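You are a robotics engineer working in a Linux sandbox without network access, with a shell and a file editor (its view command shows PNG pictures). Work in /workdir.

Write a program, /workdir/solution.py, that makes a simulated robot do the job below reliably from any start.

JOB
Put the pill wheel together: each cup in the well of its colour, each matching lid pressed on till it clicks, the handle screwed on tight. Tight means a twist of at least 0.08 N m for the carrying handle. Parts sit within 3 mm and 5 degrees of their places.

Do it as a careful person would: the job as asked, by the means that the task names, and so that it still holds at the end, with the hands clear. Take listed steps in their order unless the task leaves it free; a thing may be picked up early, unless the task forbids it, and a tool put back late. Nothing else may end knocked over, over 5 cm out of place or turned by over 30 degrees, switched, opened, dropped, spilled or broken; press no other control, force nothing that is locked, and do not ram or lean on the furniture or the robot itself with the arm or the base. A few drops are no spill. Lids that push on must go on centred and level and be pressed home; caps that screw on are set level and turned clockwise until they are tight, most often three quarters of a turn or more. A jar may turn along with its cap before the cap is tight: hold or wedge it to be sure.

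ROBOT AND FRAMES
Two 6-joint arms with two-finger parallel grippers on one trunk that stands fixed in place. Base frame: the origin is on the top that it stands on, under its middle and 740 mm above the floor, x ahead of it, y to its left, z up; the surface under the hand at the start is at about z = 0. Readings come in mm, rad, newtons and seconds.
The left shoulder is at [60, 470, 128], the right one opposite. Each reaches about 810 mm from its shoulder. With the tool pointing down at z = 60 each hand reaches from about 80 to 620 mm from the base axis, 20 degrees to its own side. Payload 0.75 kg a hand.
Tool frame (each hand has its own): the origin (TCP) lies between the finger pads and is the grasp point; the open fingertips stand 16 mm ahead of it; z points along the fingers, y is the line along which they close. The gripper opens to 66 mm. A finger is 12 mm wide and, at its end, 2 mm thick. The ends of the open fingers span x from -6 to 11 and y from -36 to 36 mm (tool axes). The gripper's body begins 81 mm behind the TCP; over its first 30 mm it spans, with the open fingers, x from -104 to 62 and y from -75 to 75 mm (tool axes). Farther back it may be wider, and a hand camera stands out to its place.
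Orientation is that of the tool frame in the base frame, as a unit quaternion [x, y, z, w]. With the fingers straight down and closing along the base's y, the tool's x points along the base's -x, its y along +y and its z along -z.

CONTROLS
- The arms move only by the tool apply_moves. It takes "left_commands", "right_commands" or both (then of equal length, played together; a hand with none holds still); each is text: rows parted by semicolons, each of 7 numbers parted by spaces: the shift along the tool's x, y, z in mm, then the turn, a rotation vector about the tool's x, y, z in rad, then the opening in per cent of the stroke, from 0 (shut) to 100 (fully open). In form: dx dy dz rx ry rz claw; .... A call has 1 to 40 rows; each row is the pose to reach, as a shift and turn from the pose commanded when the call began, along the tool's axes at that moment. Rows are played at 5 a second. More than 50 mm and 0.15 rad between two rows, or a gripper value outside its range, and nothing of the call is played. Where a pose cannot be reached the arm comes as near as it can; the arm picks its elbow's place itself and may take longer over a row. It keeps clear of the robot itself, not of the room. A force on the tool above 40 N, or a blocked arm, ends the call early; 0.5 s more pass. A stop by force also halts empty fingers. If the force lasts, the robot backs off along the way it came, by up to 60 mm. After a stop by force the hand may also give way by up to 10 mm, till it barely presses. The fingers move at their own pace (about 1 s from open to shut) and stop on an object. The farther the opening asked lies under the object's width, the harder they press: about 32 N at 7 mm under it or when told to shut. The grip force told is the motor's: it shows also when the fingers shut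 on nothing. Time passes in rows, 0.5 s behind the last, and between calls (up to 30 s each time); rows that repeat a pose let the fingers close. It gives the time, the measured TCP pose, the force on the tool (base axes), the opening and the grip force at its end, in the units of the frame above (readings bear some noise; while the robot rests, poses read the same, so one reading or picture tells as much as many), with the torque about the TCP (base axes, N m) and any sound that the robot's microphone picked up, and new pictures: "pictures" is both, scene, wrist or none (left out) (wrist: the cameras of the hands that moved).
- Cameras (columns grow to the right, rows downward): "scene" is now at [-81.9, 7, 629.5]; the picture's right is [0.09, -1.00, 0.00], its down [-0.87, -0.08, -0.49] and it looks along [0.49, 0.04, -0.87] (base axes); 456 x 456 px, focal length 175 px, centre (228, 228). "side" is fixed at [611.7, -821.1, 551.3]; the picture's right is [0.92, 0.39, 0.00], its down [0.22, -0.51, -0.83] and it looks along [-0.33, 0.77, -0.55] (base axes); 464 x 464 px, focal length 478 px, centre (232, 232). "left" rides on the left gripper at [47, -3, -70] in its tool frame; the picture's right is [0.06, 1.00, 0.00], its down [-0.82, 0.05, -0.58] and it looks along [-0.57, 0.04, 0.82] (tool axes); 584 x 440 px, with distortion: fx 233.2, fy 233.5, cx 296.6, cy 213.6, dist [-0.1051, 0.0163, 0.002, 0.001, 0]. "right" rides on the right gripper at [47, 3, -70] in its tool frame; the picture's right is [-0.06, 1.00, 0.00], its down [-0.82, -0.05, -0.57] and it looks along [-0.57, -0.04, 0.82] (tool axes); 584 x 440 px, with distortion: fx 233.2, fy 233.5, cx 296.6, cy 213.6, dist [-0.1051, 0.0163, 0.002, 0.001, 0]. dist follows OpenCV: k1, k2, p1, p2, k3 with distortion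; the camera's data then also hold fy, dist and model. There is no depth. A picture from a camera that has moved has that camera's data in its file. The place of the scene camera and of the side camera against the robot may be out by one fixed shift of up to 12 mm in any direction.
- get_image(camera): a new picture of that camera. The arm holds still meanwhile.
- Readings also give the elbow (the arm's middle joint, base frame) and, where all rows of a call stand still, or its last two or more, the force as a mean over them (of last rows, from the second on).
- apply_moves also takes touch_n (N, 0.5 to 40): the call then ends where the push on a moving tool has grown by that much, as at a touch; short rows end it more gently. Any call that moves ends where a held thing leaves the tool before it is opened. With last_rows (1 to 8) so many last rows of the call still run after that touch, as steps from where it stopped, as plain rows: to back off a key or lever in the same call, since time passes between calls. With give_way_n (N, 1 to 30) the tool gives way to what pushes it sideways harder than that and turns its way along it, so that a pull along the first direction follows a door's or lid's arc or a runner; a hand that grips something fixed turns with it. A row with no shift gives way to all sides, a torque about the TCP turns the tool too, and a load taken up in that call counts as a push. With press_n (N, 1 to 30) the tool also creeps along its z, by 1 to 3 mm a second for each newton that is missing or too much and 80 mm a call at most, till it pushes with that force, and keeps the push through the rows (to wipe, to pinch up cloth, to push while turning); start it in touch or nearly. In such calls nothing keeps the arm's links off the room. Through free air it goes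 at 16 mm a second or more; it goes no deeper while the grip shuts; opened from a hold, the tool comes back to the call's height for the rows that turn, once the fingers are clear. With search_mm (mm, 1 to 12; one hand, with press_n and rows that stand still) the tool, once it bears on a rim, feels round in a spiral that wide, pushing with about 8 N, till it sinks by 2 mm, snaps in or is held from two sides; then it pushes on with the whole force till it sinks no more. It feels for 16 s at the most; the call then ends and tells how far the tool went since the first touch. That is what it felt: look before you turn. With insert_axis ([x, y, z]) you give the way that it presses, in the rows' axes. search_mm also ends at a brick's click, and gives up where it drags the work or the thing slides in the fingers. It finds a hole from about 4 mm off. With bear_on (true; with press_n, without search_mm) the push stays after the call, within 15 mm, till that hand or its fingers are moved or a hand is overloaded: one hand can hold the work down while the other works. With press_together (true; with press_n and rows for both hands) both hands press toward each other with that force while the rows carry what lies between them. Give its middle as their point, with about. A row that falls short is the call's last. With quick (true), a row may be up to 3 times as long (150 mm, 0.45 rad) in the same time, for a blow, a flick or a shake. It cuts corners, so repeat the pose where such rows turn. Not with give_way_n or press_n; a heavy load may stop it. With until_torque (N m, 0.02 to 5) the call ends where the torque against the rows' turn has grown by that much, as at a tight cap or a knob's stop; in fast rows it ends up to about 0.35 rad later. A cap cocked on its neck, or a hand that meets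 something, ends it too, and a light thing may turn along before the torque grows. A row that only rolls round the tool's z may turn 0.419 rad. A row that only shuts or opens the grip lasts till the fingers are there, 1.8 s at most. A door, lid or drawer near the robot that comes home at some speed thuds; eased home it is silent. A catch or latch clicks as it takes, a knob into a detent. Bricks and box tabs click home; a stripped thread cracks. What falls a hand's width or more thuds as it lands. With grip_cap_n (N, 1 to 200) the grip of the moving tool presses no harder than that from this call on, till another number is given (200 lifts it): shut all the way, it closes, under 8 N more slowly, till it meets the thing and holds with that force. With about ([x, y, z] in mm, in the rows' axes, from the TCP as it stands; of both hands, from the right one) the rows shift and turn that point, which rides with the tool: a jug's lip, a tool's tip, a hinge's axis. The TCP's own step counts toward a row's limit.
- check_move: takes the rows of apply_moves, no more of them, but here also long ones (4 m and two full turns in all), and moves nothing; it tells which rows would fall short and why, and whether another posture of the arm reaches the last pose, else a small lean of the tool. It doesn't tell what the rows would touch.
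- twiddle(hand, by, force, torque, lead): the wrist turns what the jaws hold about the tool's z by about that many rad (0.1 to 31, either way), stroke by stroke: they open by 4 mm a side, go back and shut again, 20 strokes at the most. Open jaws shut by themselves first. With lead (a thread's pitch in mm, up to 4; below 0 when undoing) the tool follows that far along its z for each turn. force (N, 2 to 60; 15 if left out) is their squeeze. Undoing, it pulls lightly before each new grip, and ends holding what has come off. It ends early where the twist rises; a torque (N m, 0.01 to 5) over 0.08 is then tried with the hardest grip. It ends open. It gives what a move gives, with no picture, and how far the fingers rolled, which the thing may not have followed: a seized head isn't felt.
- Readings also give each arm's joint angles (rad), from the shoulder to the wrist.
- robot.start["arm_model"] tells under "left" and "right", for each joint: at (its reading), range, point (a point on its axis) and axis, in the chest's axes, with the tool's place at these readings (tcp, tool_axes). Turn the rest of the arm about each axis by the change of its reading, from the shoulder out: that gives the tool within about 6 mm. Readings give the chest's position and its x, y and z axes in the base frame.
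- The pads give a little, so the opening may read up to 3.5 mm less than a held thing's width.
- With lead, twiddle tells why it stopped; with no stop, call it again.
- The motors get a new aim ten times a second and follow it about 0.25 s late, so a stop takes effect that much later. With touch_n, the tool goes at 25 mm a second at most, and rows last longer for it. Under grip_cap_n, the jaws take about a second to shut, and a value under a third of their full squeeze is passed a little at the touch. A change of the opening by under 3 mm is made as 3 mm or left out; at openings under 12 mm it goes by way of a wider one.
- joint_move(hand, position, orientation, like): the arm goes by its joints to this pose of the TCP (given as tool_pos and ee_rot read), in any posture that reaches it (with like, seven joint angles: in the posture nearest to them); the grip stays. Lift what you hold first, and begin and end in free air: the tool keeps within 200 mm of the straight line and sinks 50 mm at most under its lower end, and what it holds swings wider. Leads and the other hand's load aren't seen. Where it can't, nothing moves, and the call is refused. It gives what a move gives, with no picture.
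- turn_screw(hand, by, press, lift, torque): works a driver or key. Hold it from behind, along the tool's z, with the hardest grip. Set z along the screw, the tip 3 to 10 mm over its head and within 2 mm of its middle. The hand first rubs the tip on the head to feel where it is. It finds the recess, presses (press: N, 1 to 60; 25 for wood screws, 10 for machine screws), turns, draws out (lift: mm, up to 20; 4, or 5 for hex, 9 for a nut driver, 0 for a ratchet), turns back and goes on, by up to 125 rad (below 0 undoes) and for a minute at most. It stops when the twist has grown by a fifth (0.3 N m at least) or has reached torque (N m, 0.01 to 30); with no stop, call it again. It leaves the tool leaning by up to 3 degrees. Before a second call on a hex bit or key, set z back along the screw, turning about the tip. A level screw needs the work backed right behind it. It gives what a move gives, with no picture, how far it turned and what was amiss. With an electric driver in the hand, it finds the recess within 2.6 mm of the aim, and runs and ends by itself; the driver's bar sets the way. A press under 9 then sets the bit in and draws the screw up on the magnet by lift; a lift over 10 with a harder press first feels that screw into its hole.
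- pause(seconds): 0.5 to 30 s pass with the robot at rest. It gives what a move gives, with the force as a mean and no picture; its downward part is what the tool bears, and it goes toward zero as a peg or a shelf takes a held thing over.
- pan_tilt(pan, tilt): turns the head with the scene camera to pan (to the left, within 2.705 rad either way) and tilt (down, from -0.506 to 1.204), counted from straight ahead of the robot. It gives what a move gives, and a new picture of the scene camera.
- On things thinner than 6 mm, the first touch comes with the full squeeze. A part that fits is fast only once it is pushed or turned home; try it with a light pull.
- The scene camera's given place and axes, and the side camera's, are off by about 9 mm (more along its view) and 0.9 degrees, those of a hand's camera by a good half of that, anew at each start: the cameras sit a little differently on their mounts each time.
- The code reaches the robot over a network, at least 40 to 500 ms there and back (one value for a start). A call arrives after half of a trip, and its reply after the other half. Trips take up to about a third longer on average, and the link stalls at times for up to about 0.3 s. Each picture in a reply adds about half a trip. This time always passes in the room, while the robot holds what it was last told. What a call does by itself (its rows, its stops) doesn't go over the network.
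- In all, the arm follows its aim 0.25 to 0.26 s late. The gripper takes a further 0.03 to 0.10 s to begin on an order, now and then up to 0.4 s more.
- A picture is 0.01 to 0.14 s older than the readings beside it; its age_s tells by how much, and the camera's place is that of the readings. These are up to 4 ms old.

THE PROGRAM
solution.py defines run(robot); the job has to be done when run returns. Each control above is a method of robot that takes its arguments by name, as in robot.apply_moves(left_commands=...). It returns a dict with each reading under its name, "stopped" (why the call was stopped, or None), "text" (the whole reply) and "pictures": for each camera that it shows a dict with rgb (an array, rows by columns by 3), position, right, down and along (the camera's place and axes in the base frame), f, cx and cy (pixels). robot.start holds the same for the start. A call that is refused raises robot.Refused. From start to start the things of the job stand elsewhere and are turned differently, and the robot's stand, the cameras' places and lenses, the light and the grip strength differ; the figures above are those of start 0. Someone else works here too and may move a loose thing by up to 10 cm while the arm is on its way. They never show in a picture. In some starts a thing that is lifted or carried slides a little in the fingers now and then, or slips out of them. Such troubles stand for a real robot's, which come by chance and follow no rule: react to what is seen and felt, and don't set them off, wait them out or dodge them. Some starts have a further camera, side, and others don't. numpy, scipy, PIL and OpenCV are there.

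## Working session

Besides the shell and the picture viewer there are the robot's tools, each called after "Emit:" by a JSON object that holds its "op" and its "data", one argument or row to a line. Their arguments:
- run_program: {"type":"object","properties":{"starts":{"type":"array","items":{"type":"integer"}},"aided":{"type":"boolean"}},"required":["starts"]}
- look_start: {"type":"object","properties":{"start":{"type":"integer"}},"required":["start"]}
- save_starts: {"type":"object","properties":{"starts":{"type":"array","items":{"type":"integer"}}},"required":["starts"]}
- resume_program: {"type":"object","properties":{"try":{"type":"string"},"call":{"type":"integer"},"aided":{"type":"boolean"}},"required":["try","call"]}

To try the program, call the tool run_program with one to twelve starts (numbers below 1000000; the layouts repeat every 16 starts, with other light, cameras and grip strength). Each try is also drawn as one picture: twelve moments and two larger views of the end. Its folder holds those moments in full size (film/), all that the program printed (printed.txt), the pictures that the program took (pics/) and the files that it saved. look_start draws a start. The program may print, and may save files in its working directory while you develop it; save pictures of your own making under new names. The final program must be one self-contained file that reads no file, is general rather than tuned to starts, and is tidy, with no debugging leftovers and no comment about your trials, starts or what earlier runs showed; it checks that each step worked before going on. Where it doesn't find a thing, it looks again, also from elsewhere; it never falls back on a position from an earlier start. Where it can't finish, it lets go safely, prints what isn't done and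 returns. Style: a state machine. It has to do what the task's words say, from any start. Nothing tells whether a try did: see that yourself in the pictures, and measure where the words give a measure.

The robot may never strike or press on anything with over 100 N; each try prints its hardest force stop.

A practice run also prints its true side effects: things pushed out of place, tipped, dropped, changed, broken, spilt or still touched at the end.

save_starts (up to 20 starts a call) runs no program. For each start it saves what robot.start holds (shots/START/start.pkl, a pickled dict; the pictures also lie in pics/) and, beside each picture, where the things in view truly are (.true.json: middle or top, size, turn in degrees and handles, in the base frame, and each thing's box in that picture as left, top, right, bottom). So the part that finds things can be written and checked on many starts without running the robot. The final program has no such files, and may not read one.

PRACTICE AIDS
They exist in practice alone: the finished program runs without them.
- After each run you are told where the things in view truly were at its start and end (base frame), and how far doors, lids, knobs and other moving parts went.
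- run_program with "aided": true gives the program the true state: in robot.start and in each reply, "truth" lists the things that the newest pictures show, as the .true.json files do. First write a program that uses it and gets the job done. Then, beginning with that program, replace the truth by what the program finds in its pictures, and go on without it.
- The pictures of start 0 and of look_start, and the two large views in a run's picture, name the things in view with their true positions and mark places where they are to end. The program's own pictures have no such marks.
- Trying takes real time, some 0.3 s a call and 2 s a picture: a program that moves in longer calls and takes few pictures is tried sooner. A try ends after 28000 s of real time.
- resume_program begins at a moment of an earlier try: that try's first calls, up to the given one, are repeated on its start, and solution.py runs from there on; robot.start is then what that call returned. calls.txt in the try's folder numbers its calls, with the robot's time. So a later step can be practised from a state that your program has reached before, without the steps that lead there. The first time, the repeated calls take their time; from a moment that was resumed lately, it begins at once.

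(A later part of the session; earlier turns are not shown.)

Emit:
{"op": "run_program", "data": {
  "starts": [71,72,73,74],
  "aided": true
}}

```text
start 71: the program ran to its end; ended at 6312 s after 1782 calls; force stops 0; side effects: none; picture: runs/038_start71/film.png
truly, at the start (base frame, mm): pill wheel middle [238.0, 64.0, 11.0], turned -101.0 degrees; pill cup middle [73.0, 275.0, 20.0], turned 169.0 degrees; pill cup middle [318.0, 243.0, 20.0], turned 134.0 degrees; pill cup middle [327.0, 350.0, 20.0], turned 128.0 degrees; pill cup middle [195.0, 231.0, 20.0], turned 27.0 degrees; pill cup middle [458.0, 107.0, 20.0], turned 1.0 degrees; pill cup middle [486.0, 255.0, 20.0], turned -115.0 degrees; pill cup middle [316.0, 418.0, 20.0], turned -1.0 degrees; pill cup lid middle [579.0, -304.0, 7.0], turned 159.0 degrees; pill cup lid middle [398.0, -307.0, 7.0], turned -3.0 degrees; pill cup lid middle [428.0, -3.0, 7.0], turned 139.0 degrees; pill cup lid middle [192.0, -129.0, 7.0], turned 57.0 degrees; pill cup lid middle [274.0, -114.0, 7.0], turned -119.0 degrees; pill cup lid middle [422.0, -139.0, 7.0], turned 109.0 degrees; pill cup lid middle [83.0, -261.0, 7.0], turned -89.0 degrees; carrying handle middle [487.0, -247.0, 16.0], turned -131.0 degrees
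truly, at the end (base frame, mm): pill wheel middle [227.0, 63.0, 11.0], turned -99.0 degrees; pill cup middle [162.0, 73.0, 29.0], turned -167.0 degrees; pill cup middle [195.0, 120.0, 29.0], turned 37.0 degrees; pill cup middle [252.0, 124.0, 29.0], turned 88.0 degrees; pill cup middle [290.0, 83.0, 29.0], turned 74.0 degrees; pill cup middle [282.0, 26.0, 29.0], turned -11.0 degrees; pill cup middle [236.0, -5.0, 34.0], turned -116.0 degrees; pill cup middle [179.0, 17.0, 29.0], turned 108.0 degrees; pill cup lid middle [201.0, 56.0, 16.0], turned 128.0 degrees; pill cup lid middle [225.0, 91.0, 23.0], turned 133.0 degrees; pill cup lid middle [252.0, 124.0, 47.0], turned -154.0 degrees; pill cup lid middle [290.0, 83.0, 47.0], turned -155.0 degrees; pill cup lid middle [282.0, 26.0, 47.0], turned -162.0 degrees; pill cup lid middle [242.0, -9.0, 50.0], turned -67.0 degrees; pill cup lid middle [207.0, 13.0, 30.0], turned -105.0 degrees; carrying handle middle [251.0, 22.0, 49.0], turned -165.0 degrees
33 red cup stray z 29 tilt 1 true 0 err [ 7. -2. -0.]
91 orange cup stray z 36 tilt 60 true 59 err [ 6. -1.  2.]
151 yellow cup stray z 36 tilt 26 true 27 err [ 5. -0.  2.]
209 green cup stray z 30 tilt 5 true 0 err [4. 0. 1.]
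267 teal cup stray z 33 tilt 17 true 18 err [5. 1. 0.]
326 blue cup stray z 34 tilt 25 true 26 err [ 5.  1. -0.]
387 purple cup stray z 34 tilt 28 true 30 err [ 6.  1. -1.]
450 red lid no stray
486 orange lid no stray
530 yellow lid stray z 16 tilt 9 true 166 err [ 3. -1.  5.]
786 orange cup no stray
806 orange cup no stray
826 orange cup no stray
846 orange cup no stray
956 green lid stray z 14 tilt 20 true 162 err [5. 0. 2.]
1101 teal lid stray z 47 tilt 9 true 0 err [ 5.  1. -1.]
Interrupted in deliver: stopped in row 15 (left hand): the held thing left the tool; the commanded pose is now the measured one
1347 blue lid stray z 17 tilt 5 true 180 err [5. 1. 1.]
1472 purple lid stray z 30 tilt 94 true 90 err [4. 0. 0.]
Interrupted in lift: the fingers have lost the part
1497 purple cup no stray
1517 purple cup no stray
1537 purple cup no stray
1557 purple cup no stray
1704 handle no stray
1734 handle no stray
1764 handle no stray
Not done: red cup, orange cup, purple cup, red lid, orange lid, purple lid, handle
calls 1783 cpu 646 {'prepare': 1, 'calibrate': 1, 'survey': 63, 'approach': 94, 'check_ends': 69, 'grasp': 71, 'lift': 56, 'deliver': 33, 'insert': 27, 'recover': 17, 'back_off': 32, 'search_wheel': 38, 'work_free': 12, 'carry_to_spot': 30, 'set_down': 28, 'inspect': 17, 'release': 11, 'search_table': 13, 'postpone': 13, 'press': 13, 'put_aside': 7, 'finish': 1}

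start 72: the program ran to its end; ended at 4027 s after 1220 calls; force stops 0; side effects: none; picture: runs/038_start72/film.png
truly, at the start (base frame, mm): pill wheel middle [410.0, 39.0, 11.0], turned -178.0 degrees; pill cup middle [508.0, 350.0, 20.0], turned -62.0 degrees; pill cup middle [217.0, -85.0, 20.0], turned 98.0 degrees; pill cup middle [248.0, 287.0, 20.0], turned -63.0 degrees; pill cup middle [241.0, 395.0, 20.0], turned -164.0 degrees; pill cup middle [141.0, 184.0, 20.0], turned -177.0 degrees; pill cup middle [417.0, 318.0, 20.0], turned 49.0 degrees; pill cup middle [335.0, 405.0, 20.0], turned -28.0 degrees; pill cup lid middle [446.0, -382.0, 7.0], turned 49.0 degrees; pill cup lid middle [335.0, -274.0, 7.0], turned 41.0 degrees; pill cup lid middle [464.0, -314.0, 7.0], turned -180.0 degrees; pill cup lid middle [121.0, -333.0, 7.0], turned -58.0 degrees; pill cup lid middle [315.0, -387.0, 7.0], turned -160.0 degrees; pill cup lid middle [507.0, -144.0, 7.0], turned 76.0 degrees; pill cup lid middle [257.0, -10.0, 7.0], turned -101.0 degrees; carrying handle middle [82.0, -109.0, 16.0], turned 131.0 degrees
truly, at the end (base frame, mm): 
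33 red cup stray z 31 tilt 3 true 0 err [-1. -4.  2.]
101 orange cup stray z 31 tilt 5 true 0 err [-0. -4.  2.]
160 yellow cup stray z 30 tilt 2 true 0 err [-0. -3.  1.]
220 green cup stray z 34 tilt 59 true 62 err [-1. -2.  1.]
285 teal cup stray z 33 tilt 72 true 70 err [-1. -2. -1.]
348 blue cup stray z 28 tilt 1 true 0 err [ 0. -1. -1.]
406 purple cup stray z 29 tilt 1 true 0 err [ 0. -2. -0.]
495 red lid stray z 13 tilt 13 true 163 err [ 1. -1.  1.]
527 red lid stray z 21 tilt 81 true 90 err [-0.  0. -0.]
620 orange lid stray z 10 tilt 69 true 0 err [  7. -27. -38.]
637 orange lid stray z 10 tilt 95 true 0 err [ -1. -20. -38.]
655 orange lid stray z 12 tilt 79 true 0 err [ -4. -21. -36.]
711 yellow lid stray z 13 tilt 17 true 180 err [-7. -5.  6.]
734 green lid stray z 48 tilt 5 true 0 err [-2. -3. -0.]
761 orange cup stray z 44 tilt 47 true 0 err [ 3.  0. 15.]
778 orange cup stray z 43 tilt 47 true 0 err [ 3.  2. 14.]
794 orange cup stray z 45 tilt 47 true 0 err [ 2.  0. 16.]
810 orange cup stray z 42 tilt 47 true 0 err [ 5.  1. 13.]
827 orange cup stray z 43 tilt 47 true 0 err [ 4.  1. 14.]
844 orange cup stray z 47 tilt 45 true 0 err [ 2. -1. 18.]
861 orange cup stray z 45 tilt 19 true 0 err [-4. -7. 16.]
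878 orange cup stray z 43 tilt 15 true 0 err [-3. -6. 14.]
895 orange cup stray z 42 tilt 14 true 0 err [-3. -5. 13.]
912 orange cup stray z 46 tilt 13 true 0 err [-5. -9. 17.]
929 orange cup stray z 42 tilt 8 true 0 err [-3. -5. 13.]
Not done: orange cup, yellow cup, orange lid, yellow lid, handle
calls 1221 cpu 433 {'prepare': 1, 'calibrate': 1, 'survey': 43, 'approach': 84, 'check_ends': 59, 'grasp': 59, 'lift': 41, 'deliver': 26, 'insert': 26, 'recover': 14, 'back_off': 32, 'search_wheel': 30, 'work_free': 13, 'carry_to_spot': 15, 'set_down': 15, 'inspect': 17, 'release': 12, 'put_aside': 2, 'press': 5, 'postpone': 5, 'finish': 1}

start 73: the program ran to its end; ended at 4992 s after 1490 calls; force stops 0; side effects: none; picture: runs/038_start73/film.png
truly, at the start (base frame, mm): pill wheel middle [262.0, -33.0, 11.0], turned -89.0 degrees; pill cup middle [117.0, 125.0, 20.0], turned -68.0 degrees; pill cup middle [410.0, -90.0, 20.0], turned 145.0 degrees; pill cup middle [30.0, 160.0, 20.0], turned 142.0 degrees; pill cup middle [431.0, 218.0, 20.0], turned 15.0 degrees; pill cup middle [261.0, 184.0, 20.0], turned 140.0 degrees; pill cup middle [414.0, 28.0, 20.0], turned -154.0 degrees; pill cup middle [226.0, 404.0, 20.0], turned 157.0 degrees; pill cup lid middle [446.0, -290.0, 7.0], turned 152.0 degrees; pill cup lid middle [452.0, -401.0, 7.0], turned -53.0 degrees; pill cup lid middle [261.0, -433.0, 7.0], turned 59.0 degrees; pill cup lid middle [142.0, -288.0, 7.0], turned -141.0 degrees; pill cup lid middle [247.0, -339.0, 7.0], turned 72.0 degrees; pill cup lid middle [414.0, -168.0, 7.0], turned -99.0 degrees; pill cup lid middle [85.0, -184.0, 7.0], turned -74.0 degrees; carrying handle middle [227.0, -222.0, 16.0], turned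 -176.0 degrees
truly, at the end (base frame, mm): pill wheel middle [260.0, -40.0, 11.0], turned -88.0 degrees; pill cup middle [194.0, -41.0, 29.0], turned -26.0 degrees; pill cup middle [217.0, 11.0, 29.0], turned -85.0 degrees; pill cup middle [273.0, 25.0, 29.0], turned 49.0 degrees; pill cup middle [319.0, -10.0, 29.0], turned 4.0 degrees; pill cup middle [320.0, -67.0, 29.0], turned -60.0 degrees; pill cup middle [277.0, -103.0, 29.0], turned -55.0 degrees; pill cup middle [220.0, -92.0, 29.0], turned -81.0 degrees; pill cup lid middle [194.0, -41.0, 47.0], turned -126.0 degrees; pill cup lid middle [217.0, 11.0, 48.0], turned 88.0 degrees; pill cup lid middle [273.0, 25.0, 47.0], turned -134.0 degrees; pill cup lid middle [319.0, -10.0, 47.0], turned -91.0 degrees; pill cup lid middle [320.0, -66.0, 48.0], turned 67.0 degrees; pill cup lid middle [277.0, -103.0, 47.0], turned 78.0 degrees; pill cup lid middle [220.0, -92.0, 47.0], turned -125.0 degrees; carrying handle middle [260.0, -40.0, 49.0], turned -91.0 degrees
33 red cup stray z 32 tilt 16 true 17 err [ 7.  3. -1.]
91 orange cup stray z 32 tilt 12 true 0 err [8. 1. 3.]
150 yellow cup stray z 36 tilt 63 true 60 err [5. 0. 2.]
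214 green cup stray z 29 tilt 2 true 0 err [ 5.  3. -0.]
272 teal cup stray z 36 tilt 41 true 44 err [4. 3. 1.]
331 blue cup stray z 34 tilt 24 true 27 err [ 6.  2. -0.]
392 purple cup stray z 28 tilt 2 true 0 err [ 5.  1. -1.]
459 red lid stray z 18 tilt 17 true 164 err [ 4. -1.  6.]
589 orange lid no stray
623 yellow lid stray z 51 tilt 5 true 0 err [5. 1. 3.]
649 orange cup stray z 48 tilt 22 true 0 err [10. -1. 19.]
665 orange cup no stray
685 orange cup no stray
697 orange cup no stray
709 orange cup no stray
729 orange cup no stray
801 green lid stray z 48 tilt 4 true 0 err [6. 2. 0.]
880 teal lid no stray
914 blue lid no stray
948 purple lid stray z 49 tilt 22 true 0 err [6. 2. 1.]
972 teal cup stray z 45 tilt 3 true 0 err [ 1.  4. 16.]
987 teal cup stray z 45 tilt 3 true 0 err [ 1.  3. 16.]
1002 teal cup stray z 45 tilt 2 true 0 err [ 1.  4. 16.]
1018 teal cup stray z 44 tilt 3 true 0 err [ 2.  4. 15.]
1034 teal cup stray z 45 tilt 4 true 0 err [ 2.  3. 16.]
1050 teal cup no stray
1070 blue cup stray z 44 tilt 5 true 0 err [ 5.  6. 15.]
1085 blue cup stray z 42 tilt 44 true 0 err [10.  1. 13.]
1100 blue cup stray z 35 tilt 21 true 0 err [7. 1. 6.]
1118 blue cup stray z 45 tilt 3 true 0 err [ 4.  5. 16.]
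1133 blue cup stray z 40 tilt 51 true 0 err [10.  0. 11.]
1148 blue cup stray z 43 tilt 5 true 0 err [ 5.  5. 14.]
1180 blue cup stray z 28 tilt 3 true 0 err [ 5.  2. -1.]
1226 teal cup stray z 45 tilt 1 true 0 err [ 2.  5. 16.]
1241 teal cup stray z 45 tilt 2 true 0 err [ 2.  5. 16.]
1256 teal cup stray z 45 tilt 1 true 0 err [ 2.  5. 16.]
1272 teal cup stray z 49 tilt 10 true 11 err [-1.  6. 17.]
1395 handle no stray
Not done: orange cup, teal cup, orange lid, teal lid
calls 1491 cpu 555 {'prepare': 1, 'calibrate': 1, 'survey': 48, 'approach': 88, 'check_ends': 60, 'grasp': 62, 'lift': 47, 'deliver': 29, 'insert': 29, 'recover': 15, 'back_off': 30, 'search_wheel': 38, 'work_free': 14, 'carry_to_spot': 20, 'set_down': 18, 'inspect': 19, 'release': 13, 'put_aside': 2, 'press': 5, 'search_table': 10, 'postpone': 8, 'start_thread': 1, 'screw': 4, 'next_stroke': 3, 'regrip': 3, 'tighten': 1, 'leave_handle': 1, 'finish': 1}

start 74: the program ran to its end; ended at 4949 s after 1377 calls; force stops 0; side effects: none; picture: runs/038_start74/film.png
truly, at the start (base frame, mm): pill wheel middle [249.0, -30.0, 11.0], turned -97.0 degrees; pill cup middle [154.0, 138.0, 20.0], turned -42.0 degrees; pill cup middle [432.0, -95.0, 20.0], turned -179.0 degrees; pill cup middle [298.0, 194.0, 20.0], turned 151.0 degrees; pill cup middle [340.0, 306.0, 20.0], turned 128.0 degrees; pill cup middle [153.0, 332.0, 20.0], turned 117.0 degrees; pill cup middle [90.0, 15.0, 20.0], turned 139.0 degrees; pill cup middle [419.0, 107.0, 20.0], turned -158.0 degrees; pill cup lid middle [209.0, -310.0, 7.0], turned -56.0 degrees; pill cup lid middle [420.0, -385.0, 7.0], turned 94.0 degrees; pill cup lid middle [309.0, -484.0, 7.0], turned -90.0 degrees; pill cup lid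 middle [247.0, -218.0, 7.0], turned 22.0 degrees; pill cup lid middle [436.0, -190.0, 7.0], turned -32.0 degrees; pill cup lid middle [446.0, 30.0, 7.0], turned 135.0 degrees; pill cup lid middle [207.0, -428.0, 7.0], turned -155.0 degrees; carrying handle middle [365.0, -291.0, 16.0], turned -128.0 degrees
truly, at the end (base frame, mm): pill wheel middle [244.0, -31.0, 11.0], turned -100.0 degrees; pill cup middle [179.0, -20.0, 29.0], turned -18.0 degrees; pill cup middle [212.0, 27.0, 29.0], turned -93.0 degrees; pill cup middle [270.0, 29.0, 29.0], turned -132.0 degrees; pill cup middle [304.0, -10.0, 34.0], turned 64.0 degrees; pill cup middle [298.0, -69.0, 29.0], turned 31.0 degrees; pill cup middle [248.0, -97.0, 29.0], turned 135.0 degrees; pill cup middle [195.0, -75.0, 29.0], turned -172.0 degrees; pill cup lid middle [179.0, -20.0, 47.0], turned -46.0 degrees; pill cup lid middle [212.0, 26.0, 48.0], turned 92.0 degrees; pill cup lid middle [270.0, 29.0, 47.0], turned 75.0 degrees; pill cup lid middle [298.0, -6.0, 51.0], turned 110.0 degrees; pill cup lid middle [298.0, -69.0, 47.0], turned -11.0 degrees; pill cup lid middle [248.0, -97.0, 47.0], turned 153.0 degrees; pill cup lid middle [195.0, -75.0, 47.0], turned -81.0 degrees; carrying handle middle [313.0, -44.0, 26.0], turned 77.0 degrees
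33 red cup stray z 33 tilt 18 true 19 err [-2. -2.  0.]
97 orange cup stray z 36 tilt 58 true 58 err [-1. -2.  2.]
157 yellow cup stray z 30 tilt 2 true 0 err [-2. -2.  1.]
217 green cup stray z 34 tilt 19 true 19 err [-2. -2.  1.]
279 teal cup stray z 35 tilt 26 true 27 err [-1. -1.  1.]
335 blue cup stray z 33 tilt 20 true 19 err [-2. -2.  0.]
394 purple cup stray z 33 tilt 69 true 112 err [-2. -1. -0.]
601 orange lid no stray
638 yellow lid stray z 51 tilt 3 true 0 err [-2. -2.  3.]
672 orange cup stray z 49 tilt 24 true 0 err [ 5. -3. 20.]
688 orange cup stray z 48 tilt 25 true 0 err [ 4. -4. 19.]
704 orange cup stray z 49 tilt 25 true 0 err [ 5. -4. 20.]
720 orange cup stray z 47 tilt 25 true 0 err [ 4. -3. 18.]
736 orange cup stray z 49 tilt 25 true 0 err [ 5. -4. 20.]
752 orange cup stray z 48 tilt 24 true 0 err [ 4. -4. 19.]
768 orange cup stray z 48 tilt 24 true 0 err [ 4. -4. 19.]
784 orange cup no stray
855 green lid no stray
889 teal lid stray z 49 tilt 1 true 0 err [-2. -1.  1.]
915 green cup stray z 45 tilt 2 true 0 err [-6. -2. 16.]
931 green cup stray z 45 tilt 2 true 0 err [-5. -2. 16.]
946 green cup no stray
966 green cup no stray
986 green cup stray z 44 tilt 6 true 0 err [-4. -2. 15.]
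1001 green cup stray z 44 tilt 3 true 0 err [-6. -4. 15.]
1018 green cup no stray
1090 blue lid stray z 48 tilt 10 true 0 err [-1. -1. -0.]
1163 purple lid stray z 47 tilt 177 true 0 err [-1. -2. -1.]
1261 handle no stray
1290 handle stray z 28 tilt 89 true 92 err [-5.  0.  2.]
1305 handle stray z 28 tilt 89 true 92 err [-6.  0.  2.]
1320 handle no stray
1349 handle stray z 28 tilt 86 true 92 err [-5. -0.  2.]
1364 handle stray z 30 tilt 84 true 92 err [-5.  1.  4.]
Not done: orange cup, green cup, orange lid, green lid, handle
calls 1378 cpu 507 {'prepare': 1, 'calibrate': 1, 'survey': 48, 'approach': 85, 'check_ends': 55, 'grasp': 63, 'lift': 46, 'deliver': 27, 'insert': 27, 'recover': 15, 'back_off': 32, 'search_wheel': 34, 'work_free': 11, 'carry_to_spot': 19, 'set_down': 19, 'inspect': 16, 'release': 12, 'press': 5, 'search_table': 8, 'postpone': 8, 'finish': 1}
```

```bash
cd /workdir && ls && wc -l src/*.py && cat src/f_job.py
```

```text
__pycache__
dev
exp_cup.txt
exp_lid.txt
pics
runs
shots
solution.py
src
src_v1
src_v2
src_v3
src_v4
start0
  160 src/a_head.py
  508 src/b_vision.py
  266 src/c_arm.py
  170 src/d_table.py
  252 src/e_plan.py
  704 src/f_job.py
 2060 total

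# ---------------------------------------------------------------- the job

SQUEEZE = {"cup": 20, "lid": 200, "handle": 200}
ENTRY = {"cup": RING_TOP - PLATE_TOP, "lid": HEIGHT["cup"] - LID_SEAT, "handle": STUD_TOP - PLATE_TOP}
SEATED = {"cup": 5.0, "lid": 4.5, "handle": 7.5}  # how far above home a part may rest once it is in
FEELING_DEPTH = 6.0  # how far below home a hand feels for what should bear it
BEARING = 5.0  # N as read, which is more than the joints' friction shows in free air
SNUG, TIGHT = 0.085, 0.25  # N m as read; the second leaves the needed 0.08 beyond the joints' friction
VIEW_HEIGHT = 63.0
MOST_TRIES = 16


def name_of(part):
    return "handle" if part == HANDLE else f"{COLOURS[part.colour]} {part.kind}"


def resting_prior(frame):
    """How uncertain the pose of a part is that rests on something level."""
    turn = np.kron(np.eye(2), frame[:3, :3])
    prior = turn.T @ spread(5, 2.5, 0.01, 0.15) @ turn
    prior[5], prior[:, 5], prior[5, 5] = 0, 0, 1e-8
    return prior


def held_prior(grip, slide, swing):
    """How a held part may move: it can slide between the fingers and swing about them."""
    lever = np.eye(6)
    lever[0, 4], lever[1, 3] = -gripped_at(grip), gripped_at(grip)
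    sizes = [slide, slide / 5, slide, swing / 8, swing, swing / 8]
    motion = lever @ np.kron(np.eye(2), grip[:3, :3].T) * sizes
    return motion @ motion.T


def squared(grip):
    """A grip after the pads have centred the part and squared it up."""
    point, axis = carry(grip, UP * gripped_at(grip)), grip[:3, 2]
    square = axis * ([0, 1, 0] if by_ends(grip) else [1, 0, 1])
    return pose(point * [1, 0, 1], rotation(np.cross(axis, square))) @ pose(-point) @ grip


class Job:
    """The state machine. Each state does one step, checks it and returns the next state."""

    def __init__(self, robot):
        self.robot = robot
        self.arms = [Arm(robot, name) for name in ("left", "right")]
        self.tracker = Tracker(self.arms)
        self.table = Table(self.tracker)
        self.head_shift = None
        self.tries, self.setbacks, self.presses = Counter(), Counter(), Counter()
        self.failures, self.troubles = [], 0
        self.part = self.move = self.arm = self.grip = self.goal = self.taken_at = None
        self.held, self.ends_checked = False, False
        self.uninspected = set()  # the kinds of work done since the wheel was last inspected
        self.threaded, self.strokes, self.turned = False, 0, 0.0

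    # -- helpers

    def planner(self):
        return Planner(self.arms, self.table, self.part, self.failures)

    def bulk(self, arm):
        """Points on a hand and on what it holds, in the tool frame."""
        points = [hand_points(max(arm.opening, arm.wanted_opening))]
        if self.held and arm is self.arm:
            points.append(carry(self.grip, lathe(PROFILES[self.part.kind])[::6]))
        return np.vstack(points)

    def travel(self, arm, joints, look=False):
        """Takes an arm, with what it holds, through free air."""
        if not arm.aim_known:
            arm.jump(arm.joints)
        arm.go(*route(arm, joints, self.table.obstacles(), self.bulk(arm)), look=look)

    def park(self, but=None):
        for arm in self.arms:
            if arm is not but and norm(arm.joints - PARKED) > 0.15:
                self.travel(arm, PARKED)

    def take_arm(self, arm):
        self.park(but=arm)
        self.arm = arm

    def head_picture(self, pan=0.0, tilt=1.05):
        picture = Picture(self.robot.pan_tilt(pan=pan, tilt=tilt)["pictures"]["scene"])
        if self.head_shift is not None:
            picture.frame = pose(self.head_shift) @ picture.frame
        return picture

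    def spot_wheel(self):
        """Finds the wheel with the head camera. Returns the picture and the wheel's pose."""
        self.park()
        for pan, tilt in ((0.0, 1.05), (0.3, 0.9), (-0.3, 0.9)):
            picture = self.head_picture(pan, tilt)
            wheel, scores = find_wheel(picture, (300, 0), 300, self.table.fitted)
            if np.median(scores) > 0.15:
                return picture, wheel
        raise Interrupted("the wheel is not in sight")

    def sight_wheel(self, picture):
        """The wheel's pose as the hand camera sees it, or None."""
        arm, fitted = self.arm, self.table.fitted
        if self.threaded:
            picture.cover(carry(self.table.seat(HANDLE), padded("handle", 3)))
        fit = self.tracker.see_wheel(arm, picture, wheel_bodies(fitted))
        for afresh in (False, True):
            if fit is None:
                wheel, scores = find_wheel(picture, self.tracker.wheel()[:2, 3], 120, fitted)
                if np.sum(scores > 0.3) < 3:
                    break
                self.tracker.recentre(arm, wheel, afresh)
                fit = self.tracker.see_wheel(arm, picture, wheel_bodies(fitted), (20, 12, 6, 3, 2))
        return fit and fit.frame

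    def view(self, spot, height, roll):
        """Takes the hand camera to where it looks down on a spot. Returns the picture, or None."""
        arm = self.arm
        way = spot - arm.shoulder[:3, 3]
        views = [pose(spot + UP * height) @ about_z(bearing(way)) @ pose([-back, 0, 0]) @ about_y(-0.25)
                 @ about_z(roll + turn) @ hand_attitude(0, 0) @ pose([-25, 0, 0])
                 for back in max(0.0, norm(way[:2]) - 560) + np.array([0, 25, 50]) for turn in (0, 0.4, -0.4)]
        obstacles, hand = self.table.obstacles(), hand_points(STROKE)
        for view in views:
            if strain(arm, view, 0.47) < np.inf and clearance(carry(view, hand), obstacles) > 25:
                arm.wanted_opening = STROKE
                self.travel(arm, arm.solve(view), look=True)
                return arm.picture()
        return None

    def wheel_views(self, heights, rolls):
        """Looks at the whole wheel. Returns the pictures that show it, each with its pose there."""
        views = []
        for height, roll in np.broadcast(heights, rolls):
            picture = self.view(self.tracker.wheel()[:3, 3], height, roll)
            wheel = picture and self.sight_wheel(picture)
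            if wheel is not None:
                views.append((picture, wheel))
        return views

    def nearest_arm(self, spot):
        return min(self.arms, key=lambda arm: norm(arm.shoulder[:3, 3] - spot))

    def measure_loose(self, *guesses):
        """Refines the pose of the part under the hand. Returns whether it is there."""
        part, picture = self.part, self.arm.picture()
        if part in self.table.strays:
            wheel = self.sight_wheel(picture)
            self.table.loose[part] = (self.tracker.wheel() if wheel is None else wheel) @ self.table.strays[part]
            return True
        self.table.hide_wells(picture)
        fits = [fit_outline(picture, guess, resting_prior(guess), [body_of(part)], (14, 8, 4, 2, 2))
                for guess in (self.table.loose[part], *guesses)]
        fit = max(fits, key=lambda fit: fit.support * (fit.count >= 20))
        if fit.support < 0.55 or fit.count < 20:
            return False
        self.table.loose[part] = fit.frame
        return True

    def holds_part(self):
        expected = widths(self.part.kind, self.grip)
        return expected.min() - 5.5 < self.arm.opening < expected.max() + 2.5

    def measure_held(self, wheel=None):
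        """Checks how the part sits in the fingers; the less it is taken to have moved, the better."""
        arm, part, picture = self.arm, self.part, self.arm.picture()
        if not self.holds_part():
            raise Interrupted("the fingers have lost the part")
        self.table.hide_wells(picture, wheel)
        frame, best = arm.tool() @ self.grip, 0.0
        for slide, swing, reaches, doubt in ((0.02, 0.001, (2,), 0.0), (2.5, 0.004, (6, 3, 2), 0.12),
                                             (5.0, 0.16, (6, 3, 2), 0.24), (5.0, 0.16, (24, 14, 8, 4, 2, 2), 0.28)):
            if best < 1 - doubt:
                prior = held_prior(inverse(arm.tool()) @ frame, slide, swing)
                fit = fit_outline(picture, frame, prior, [body_of(part)], reaches)
                if not doubt or (fit.count >= 15 and fit.support - doubt > max(best, 0.45)):
                    best, self.grip = fit.support - doubt, inverse(arm.tool()) @ fit.frame

    def picture_past_part(self):
        """The hand camera's picture with the held part hidden."""
        picture = self.arm.picture()
        if self.held:
            picture.cover(carry(self.arm.tool() @ self.grip, padded(self.part.kind, 1)))
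        return picture

    def aim_at_seat(self):
        """Looks at the wheel and the held part, and sets the goal anew. Returns how far it shifted."""
        wheel = self.sight_wheel(self.picture_past_part())
        if self.held:
            self.measure_held(wheel)
        if wheel is None:
            return np.inf
        seat = self.table.seat(self.part, wheel)
        spin = bearing((inverse(seat) @ self.goal @ self.grip)[:, 0])
        before, self.goal = self.goal, seat @ about_z(spin) @ inverse(self.grip)
        return norm((self.goal - before)[:3, 3])

    def off_goal(self):
        """From where the held part's foot is to be, to where it is."""
        return ((self.arm.tool() - self.goal) @ self.grip)[:3, 3]

    def ease_down(self, entry=0.0, seated=0.0):
        """Lowers the part by feel, rocking it free where it catches on a rim. Returns whether it is in."""
        arm, rocks = self.arm, 0
        resting = np.clip(arm.force[2] + 2.5, BEARING, BEARING + 3)
        for _ in range(24):
            off = self.off_goal()
            if arm.force[2] < resting and off[2] > -FEELING_DEPTH:
                arm.creep(np.r_[-0.5 * off[:2] * (off[2] > entry + 1), -2.5])
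            elif seated < off[2] < entry + 2 and rocks < 3:
                arm.rock()
                rocks += 1
            else:
                break
        return self.off_goal()[2] < seated

    def push_home(self):
        """Pushes down, harder and harder, until it clicks. Returns how far above home it ended."""
        arm = self.arm
        rest, joints = arm.aim, arm.joints
        for newtons in np.arange(2.5, 45, 2.5):
            enough = arm.clicked or norm(arm.force) > 33 or self.off_goal()[2] < -2 * FEELING_DEPTH
            if enough or arm.play([rest + arm.push(newtons, joints)] * 2):
                break
        height = self.off_goal()[2]
        arm.play(arm.rows(arm.aim, rest, 30))
        return height

    def raise_part(self):
        """Takes the held part straight up to where it is carried."""
        arm = self.arm
        lowest = carry(arm.tool() @ self.grip, lathe(PROFILES[self.part.kind]))[:, 2].min()
        arm.reach(raised(arm.tool(), max(CARRY_HEIGHT - lowest, 5)), pace=20, look=True, free=False)

    def let_go(self, rise, look=False):
        """Opens the fingers and takes the hand up and away."""
        arm = self.arm
        arm.set_fingers(2 * RADIUS[self.part.kind] + 12)
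        self.held, tool = False, arm.tool()
        arm.go(arm.solve(raised(tool, 30)), arm.solve(hover(tool, rise)), pace=20, look=look)

    def failed(self, state):
        """Remembers where the hand was when a step failed, so that the next try differs."""
        if self.goal is not None:
            self.failures.append((self.arm, self.goal))
        return state

    # -- getting to know the table

    def prepare(self):
        for arm in self.arms:
            seen = self.tracker.see_fingers(arm)
            arm.jump(PARKED)
            if not seen:
                self.tracker.see_fingers(arm)
        return self.calibrate

    def calibrate(self):
        picture, wheel = self.spot_wheel()
        self.tracker.place_wheel(wheel)
        self.table.sheets = find_sheets(picture, wheel)
        for arm in self.arms:
            self.take_arm(arm)
            if len(self.wheel_views((130, 90, 100), (0.0, 1.6, -1.2))) < 2:
                raise Interrupted("the hand cameras don't find the wheel")
        picture, wheel = self.spot_wheel()
        shift = (self.tracker.wheel() - wheel)[:3, 3]
        if norm(shift) > 55:
            raise Interrupted("the wheel has been moved")
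        self.head_shift = shift
        return self.survey

    def survey(self):
        picture, wheel = self.spot_wheel()
        moved = step_of(inverse(self.tracker.wheel()) @ wheel)
        if norm(moved[:2]) > 15 or abs(moved[5]) > 0.2:
            self.tracker.place_wheel(wheel)
        self.table.sheets = find_sheets(picture, wheel) or self.table.sheets
        self.table.note(picture)
        return self.choose

    def choose(self):
        """Picks the next part. The wheel is inspected after each kind of part, and after a stray."""
        fitted = self.table.fitted
        due = (part for part in self.table.undone() if self.tries[part] < MOST_TRIES
               and (part.kind != "lid" or Part("cup", part.colour) in fitted)
               and (part != HANDLE or set(self.table.strays) <= {HANDLE}))
        self.part = part = min(due, key=lambda part: (list(PROFILES).index(part.kind), self.setbacks[part]), default=None)
        if self.uninspected - {part and part.kind}:
            return self.inspect
        if part is None:
            return self.finish
        self.uninspected.add(part.kind)
        self.tries[part] += 1
        self.ends_checked = part == HANDLE
        if part in fitted:
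            return self.press
        if part == HANDLE and self.threaded:
            return self.regrip
        return self.approach if part in self.table.loose else self.search_wheel

    def inspect(self):
        """Looks whether each well still shows what was put there, and whether that stands straight.

        A doubtful cup is sought and fitted anew; a doubtful lid is pressed, which settles it.
        """
        table = self.table
        self.take_arm(self.nearest_arm(self.tracker.wheel()[:3, 3]))
        views, doubtful = self.wheel_views(150, (0.0, 1.4, -1.4)), set()
        for part in table.uppermost():
            shares = np.array([table.shows(*view, part) for view in views])
            missing = any(shares < 0.3) and not any(shares > 0.6)
            if missing or any(table.overhang(*view, part) > 0.07 for view in views):
                doubtful.add(part)
        table.askew = {part for part in doubtful if part.kind == "lid"}
        table.fitted -= doubtful - table.askew
        self.uninspected.clear()
        return self.survey if doubtful else self.choose

    def search_wheel(self):
        """Looks from several sides whether a missing part has fallen onto the wheel."""
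        part, table, views = self.part, self.table, []
        for arm in self.arms:
< truncated lines 346-385 >
...self.goal, VIEW_HEIGHT), looker.tool(), 40, 0.6):
                    return self.grasp if self.ends_checked else self.check_ends
                self.take_arm(move.arm)
                move.arm.wanted_opening = WIDE
                self.travel(move.arm, move.arm.solve(hover(self.goal, VIEW_HEIGHT)), look=True)
            elif looker:
                return self.postpone
            else:
                self.take_arm(self.nearest_arm(middle))
                if not self.view(middle, 100, 0.0):
                    table.miss(part)
                    return self.survey
            looker, noted = self.arm, part in table.note(self.arm.picture(), middle)
            guesses = [frame, end_over_end(part.kind, frame)] if part == HANDLE and frame[2, 2] < 0.7 else [frame]
            if not self.measure_loose(*guesses) and not noted:
                table.miss(part)
                return self.failed(self.survey)
        return self.choose

    def postpone(self):
        """Leaves a part that can't be found or taken now until the others of its kind are done."""
        self.setbacks[self.part] += 1
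        self.tries[self.part] += 3
        return self.survey

    def check_ends(self):
        """Looks whether a cup or lid has its top where its pose has it, from the side if need be."""
        part, table, self.ends_checked = self.part, self.table, True
        for aside in (0, 90, -90):
            frame = table.loose[part]
            if aside and not (self.view(middle_of(part, frame) + aside * frame[:3, 2] * [1, 1, 0], 75, 0.0)
                              and self.measure_loose()):
                continue
            picture, frame = self.arm.picture(), table.loose[part]
            for end, is_top in ((frame, True), (end_over_end(part.kind, frame), False)):
                shown = shows_top(picture, part.kind, end)
                if shown == is_top:
                    return self.grasp
                if shown is not None:
                    table.turn_over(part)
                    return self.approach
        return self.grasp

    def grasp(self):
        arm, part, move = self.arm, self.part, self.move
        top = carry(self.table.loose[part], lathe(PROFILES[part.kind]))[:, 2].max()
        above, arm.wanted_opening = top + 12 - carry(self.goal, FINGERTIP)[2], move.opening
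        self.travel(arm, arm.solve(raised(self.goal, max(above, 45))))
        for height, pace in ((above, 15), (0, 8), (0, 4)):
            arm.reach(raised(self.goal, height), pace=pace, look=True, free=height > 0)
            if not self.measure_loose():
                self.table.miss(part)
                return self.failed(self.back_off)
            self.goal = self.table.loose[part] @ about_z(move.spin) @ inverse(move.grip)
            if height == 0 and (np.abs((inverse(self.goal) @ arm.tool())[:3, 3]) < [2, 3, 2]).all():
                break
        arm.set_fingers(0, SQUEEZE[part.kind], look=True)
        self.grip = squared(inverse(arm.tool()) @ self.table.loose[part] @ about_z(move.spin))
        stray = part in self.table.strays
        self.table.forget(part)
        if not self.holds_part():
            return self.failed(self.back_off)
        self.held, self.taken_at = True, arm.tool()
        self.measure_held()
        return self.work_free if stray else self.lift

    def work_free(self):
        """Draws a stray part away from the cups beside it, so that none is lifted along with it."""
        arm, obstacles = self.arm, self.table.obstacles()
        points = carry(raised(arm.tool(), 12), self.bulk(arm))
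        shift = max(lathe(((0, 4), (3, 4), (7, 4))), key=lambda shift: clearance(points + shift, obstacles))
        arm.reach(pose(shift) @ arm.tool(), pace=4, free=False)
        self.uninspected.add("stray")
        return self.lift

    def lift(self):
        self.raise_part()
        self.measure_held()
        return self.deliver if self.move.spot is None else self.carry_to_spot

    def back_off(self):
        """Opens the hand where it is and takes it up, clear of everything."""
        arm = self.arm
        if self.part:
            arm.set_fingers(max(arm.opening, 2 * RADIUS[self.part.kind] + 12))
        self.held, tool = False, arm.tool()
        if tool[2, 3] < 150:
            arm.reach(hover(tool, max(85 - tool[2, 3], 35)), pace=15, free=False)
        return self.survey

    # -- putting it on the table

    def carry_to_spot(self):
        """Carries the part over a free spot, where the other hand or a better grip can take it."""
        arm, part, spot = self.arm, self.part, self.move.spot
        cost, self.goal = self.planner().placing(arm, self.grip, spot, travel=1.0)
        if cost == np.inf:
            return self.put_aside
        frame = self.goal @ self.grip
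        self.travel(arm, arm.solve(hover(self.goal, CARRY_HEIGHT)), look=True)
        self.measure_held()
        self.table.note(self.picture_past_part(), spot[:3, 3])
        self.table.forget(part)
        if clearance(carry(frame, lathe(PROFILES[part.kind])), self.table.obstacles()) < 15:
            return self.put_aside
        self.goal = frame @ inverse(self.grip)
        return self.set_down

    def put_aside(self):
        """Finds a spot for a held part that can't go where it was meant to, or else takes it back."""
        arm, part = self.arm, self.part
        self.tries[part] += 1
        rests = UPRIGHT if (arm.tool() @ self.grip)[2, 2] > 0.7 else on_side(part.kind, self.grip)
        cost, spot = self.planner().best_spot(arm, self.grip, arm.tool()[:3, 3], rests)
        if cost < np.inf and self.tries[part] <= MOST_TRIES + 2:
            self.move = self.move._replace(spot=spot)
            return self.carry_to_spot
        self.goal = self.taken_at
        self.travel(arm, arm.solve(raised(self.goal, CARRY_HEIGHT)))
        return self.set_down

    def set_down(self):
        arm = self.arm
        arm.go(arm.solve(raised(self.goal, 45)), arm.solve(raised(self.goal, 8)), pace=12)
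        self.ease_down()
        self.table.loose[self.part] = self.goal @ self.grip
        self.table.laid_down.add(self.part)
        self.let_go(CARRY_HEIGHT)
        return self.choose

    # -- putting it into the wheel

    def deliver(self):
        """Carries the part over its place in the wheel."""
        arm, rise = self.arm, CARRY_HEIGHT - seat_of(self.part)[2]
        for _ in range(4):
            cost, self.goal = self.planner().placing(arm, self.grip, None, travel=1.0)
            if cost == np.inf:
                break
            self.travel(arm, arm.solve(hover(self.goal, rise)), look=True)
            shift = self.aim_at_seat()
            if shift < 15:
                return self.insert
            if shift == np.inf:
                self.tracker.place_wheel(self.spot_wheel()[1])
        return self.put_aside

    def insert(self):
        arm, kind = self.arm, self.part.kind
        entry, rise = ENTRY[kind], CARRY_HEIGHT - seat_of(self.part)[2]
        arm.clicked = False
        arm.reach(raised(self.goal, max(rise - 12, entry + 16)), pace=15)
        for _ in range(3):
            arm.reach(raised(self.goal, entry + 9), pace=10, look=True)
            if self.aim_at_seat() > 8:
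                self.raise_part()
                self.tries[self.part] += 1
                return self.deliver if self.tries[self.part] < MOST_TRIES else self.put_aside
            arm.reach(raised(self.goal, entry + 4), pace=4)
            if self.ease_down(entry, SEATED[kind]):
                return self.start_thread if self.part == HANDLE else self.release
            arm.reach(raised(self.goal, entry + 16), pace=10, free=False)
        self.raise_part()
        return self.failed(self.put_aside)

    def release(self):
        """Lets the part go, and looks whether it has stayed in its place."""
        arm, part, table = self.arm, self.part, self.table
        self.let_go(CARRY_HEIGHT, look=True)
        table.fitted.add(part)
        table.unpressed.discard(part)
        if part.kind == "lid" and not arm.clicked:
            table.unpressed.add(part)
        self.tracker.loosen_wheel(0.7, 0.007)
        picture = arm.picture()
        wheel = self.sight_wheel(picture)
        return self.inspect if wheel is None or table.shows(picture, wheel, part) < 0.3 else self.choose

    def press(self):
        """Presses a lid home with the shut fingertips. One that is gone or stays high is put on anew."""
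        part, table = self.part, self.table
        cost, arm, self.grip, self.goal = self.planner().best_press()
        if cost == np.inf:
            return self.survey
        self.take_arm(arm)
        arm.set_fingers(0)
        self.travel(arm, arm.solve(hover(self.goal, 30)), look=True)
        shift = self.aim_at_seat()
        if shift > 15:
            return self.survey if shift == np.inf else self.choose
        arm.clicked = False
        arm.go(arm.solve(raised(self.goal, 20)), arm.solve(raised(self.goal, 8)), pace=10)
        self.ease_down()
        height = self.push_home()
        self.presses[part] += 1
        self.tries[part] += not arm.clicked
        third = self.presses[part] % 3 == 0
        if arm.clicked or (third and abs(height) < 3):
            table.unpressed.discard(part)
        elif height < -2 * FEELING_DEPTH or (third and part in table.unpressed):
            table.fitted.remove(part)
        table.askew.discard(part)
        arm.reach(hover(self.goal, 55), pace=15, free=False)
        return self.choose if arm.clicked else self.failed(self.inspect)

    # -- the handle

    def turned_by(self, angle):
        """The tool's pose after a further clockwise turn of the handle."""
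        tool = self.arm.tool()
        if tool[2, 2] < -0.998:  # the wrist's roll alone does it, which keeps the push steady
            return tool @ about_z(angle)
        return turned_about(tool @ self.grip @ pose(UP * GRASP_HEIGHT["handle"]), -angle, tool)

    def room_to_turn(self):
        arm, planner = self.arm, self.planner()
        angle, roll = 0.0, arm.joints[5]
        while angle < 5.6:
            ahead = self.turned_by(angle + 0.1)
            if planner.cost(arm, ahead, 35) > 25 or arm.solve(ahead)[5] < roll - 1:
                break
            angle, roll = angle + 0.1, arm.solve(ahead)[5]
        return angle

    def turn_handle(self, angle, **options):
        """Turns the handle clockwise, while pressing the wheel onto the table so that it stays put."""
        arm = self.arm
        angles = np.linspace(0, angle, 2 + int(abs(angle) / 0.08))
        path = [self.turned_by(share) for share in angles]
        stopped = arm.follow(path[1:], 8, **options)
        self.turned += angles[np.argmin([norm(arm.solve(tool) - arm.joints) for tool in path])]
        if stopped and "torque" not in stopped:
            raise Interrupted(stopped)

    def start_thread(self):
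        self.threaded, self.strokes, self.turned = True, 0, 0.0
        return self.screw

    def screw(self):
        """One stroke. Wherever the twist seems to rise, a small turn feels whether it truly does."""
        for _ in range(12):
            room = self.room_to_turn()
            if room < 0.15:
                break
            self.turn_handle(0.07)
            if self.arm.torque[2] > SNUG:
                return self.tighten
            self.turn_handle(room - 0.07, until_torque=0.07)
        return self.next_stroke

    def tighten(self):
        """Turns on in small steps until the twist is well over what is needed."""
        arm, slack = self.arm, 0
        start, joints = arm.aim + arm.push(3, arm.joints), arm.joints
        path = [self.turned_by(angle) for angle in np.arange(0, self.room_to_turn() + 0.1, 0.012)]
        for tool in path[:60]:
            arm.drive([start + arm.solve(tool) - joints] * 2)
            slack = slack + 1 if arm.torque[2] < SNUG else 0
            if slack == 4:
                break
            if arm.torque[2] > TIGHT:
                return self.back_out if self.strokes == 0 and self.turned < 3 else self.leave_handle
        return self.screw

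    def leave_handle(self):
        self.arm.creep(4 * UP)
        self.let_go(45)
        self.tracker.loosen_wheel(5, 0.15)
        self.table.fitted.add(HANDLE)
        return self.choose

    def back_out(self):
        """The handle has jammed at the start of its thread: it is turned back and set on anew."""
        self.turn_handle(-self.turned - 0.15)
        self.threaded = False
        self.raise_part()
        return self.failed(self.put_aside)

    def next_stroke(self):
        self.arm.go(self.arm.joints, free=False)
        self.let_go(35)
        self.tracker.loosen_wheel(5, 0.15)
        self.strokes += 1
        if self.turned > 45 or self.strokes > 40:
            self.tries[HANDLE] = MOST_TRIES
            return self.choose
        return self.regrip

    def regrip(self):
        """Takes hold of the handle on the wheel for the next stroke."""
        for _ in range(4):
            stroke = self.planner().best_stroke()
            if stroke.cost == np.inf:
                break
            arm = stroke.arm
            self.take_arm(arm)
            arm.wanted_opening = 2 * RADIUS["handle"] + 16
            self.goal, self.grip = stroke.tool, inverse(stroke.tool) @ self.table.seat(HANDLE)
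            self.travel(arm, arm.solve(hover(self.goal, 35)), look=True)
            shift = self.aim_at_seat()
            if shift == np.inf:
                break
            if shift < 15:
                arm.go(arm.solve(raised(self.goal, 24)), arm.solve(raised(self.goal, 2)), pace=8)
                arm.set_fingers(0, SQUEEZE["handle"])
                self.held = self.threaded = self.holds_part()
                return self.screw if self.held else self.back_off
        return self.survey

    # -- trouble and the end

    def recover(self):
        """After a move that ended early. Too much trouble winds the job up, and more ends it."""
        if self.troubles > 40:
            return None
        if self.troubles > 30:
            self.tries.update(dict.fromkeys(PARTS, MOST_TRIES))
        if self.head_shift is None:
            return self.calibrate
        if self.held and not self.threaded and self.holds_part():
            self.raise_part()
            return self.failed(self.put_aside)
        self.table.forget(self.part)
        return self.failed(self.back_off)

    def finish(self):
        self.park()
        return None


def run(robot):
    job = Job(robot)
    state = job.prepare
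    while state:
        try:
            state = state()
        except (Interrupted, robot.Refused) as trouble:
            print(f"Interrupted in {state.__name__}: {trouble}")
            job.troubles += 5 if "force" in str(trouble) else 1
            state = job.recover
    missing = [name_of(part) for part in job.table.undone()]
    print("Not done: " + ", ".join(missing) if missing else "The pill wheel is put together.")
```

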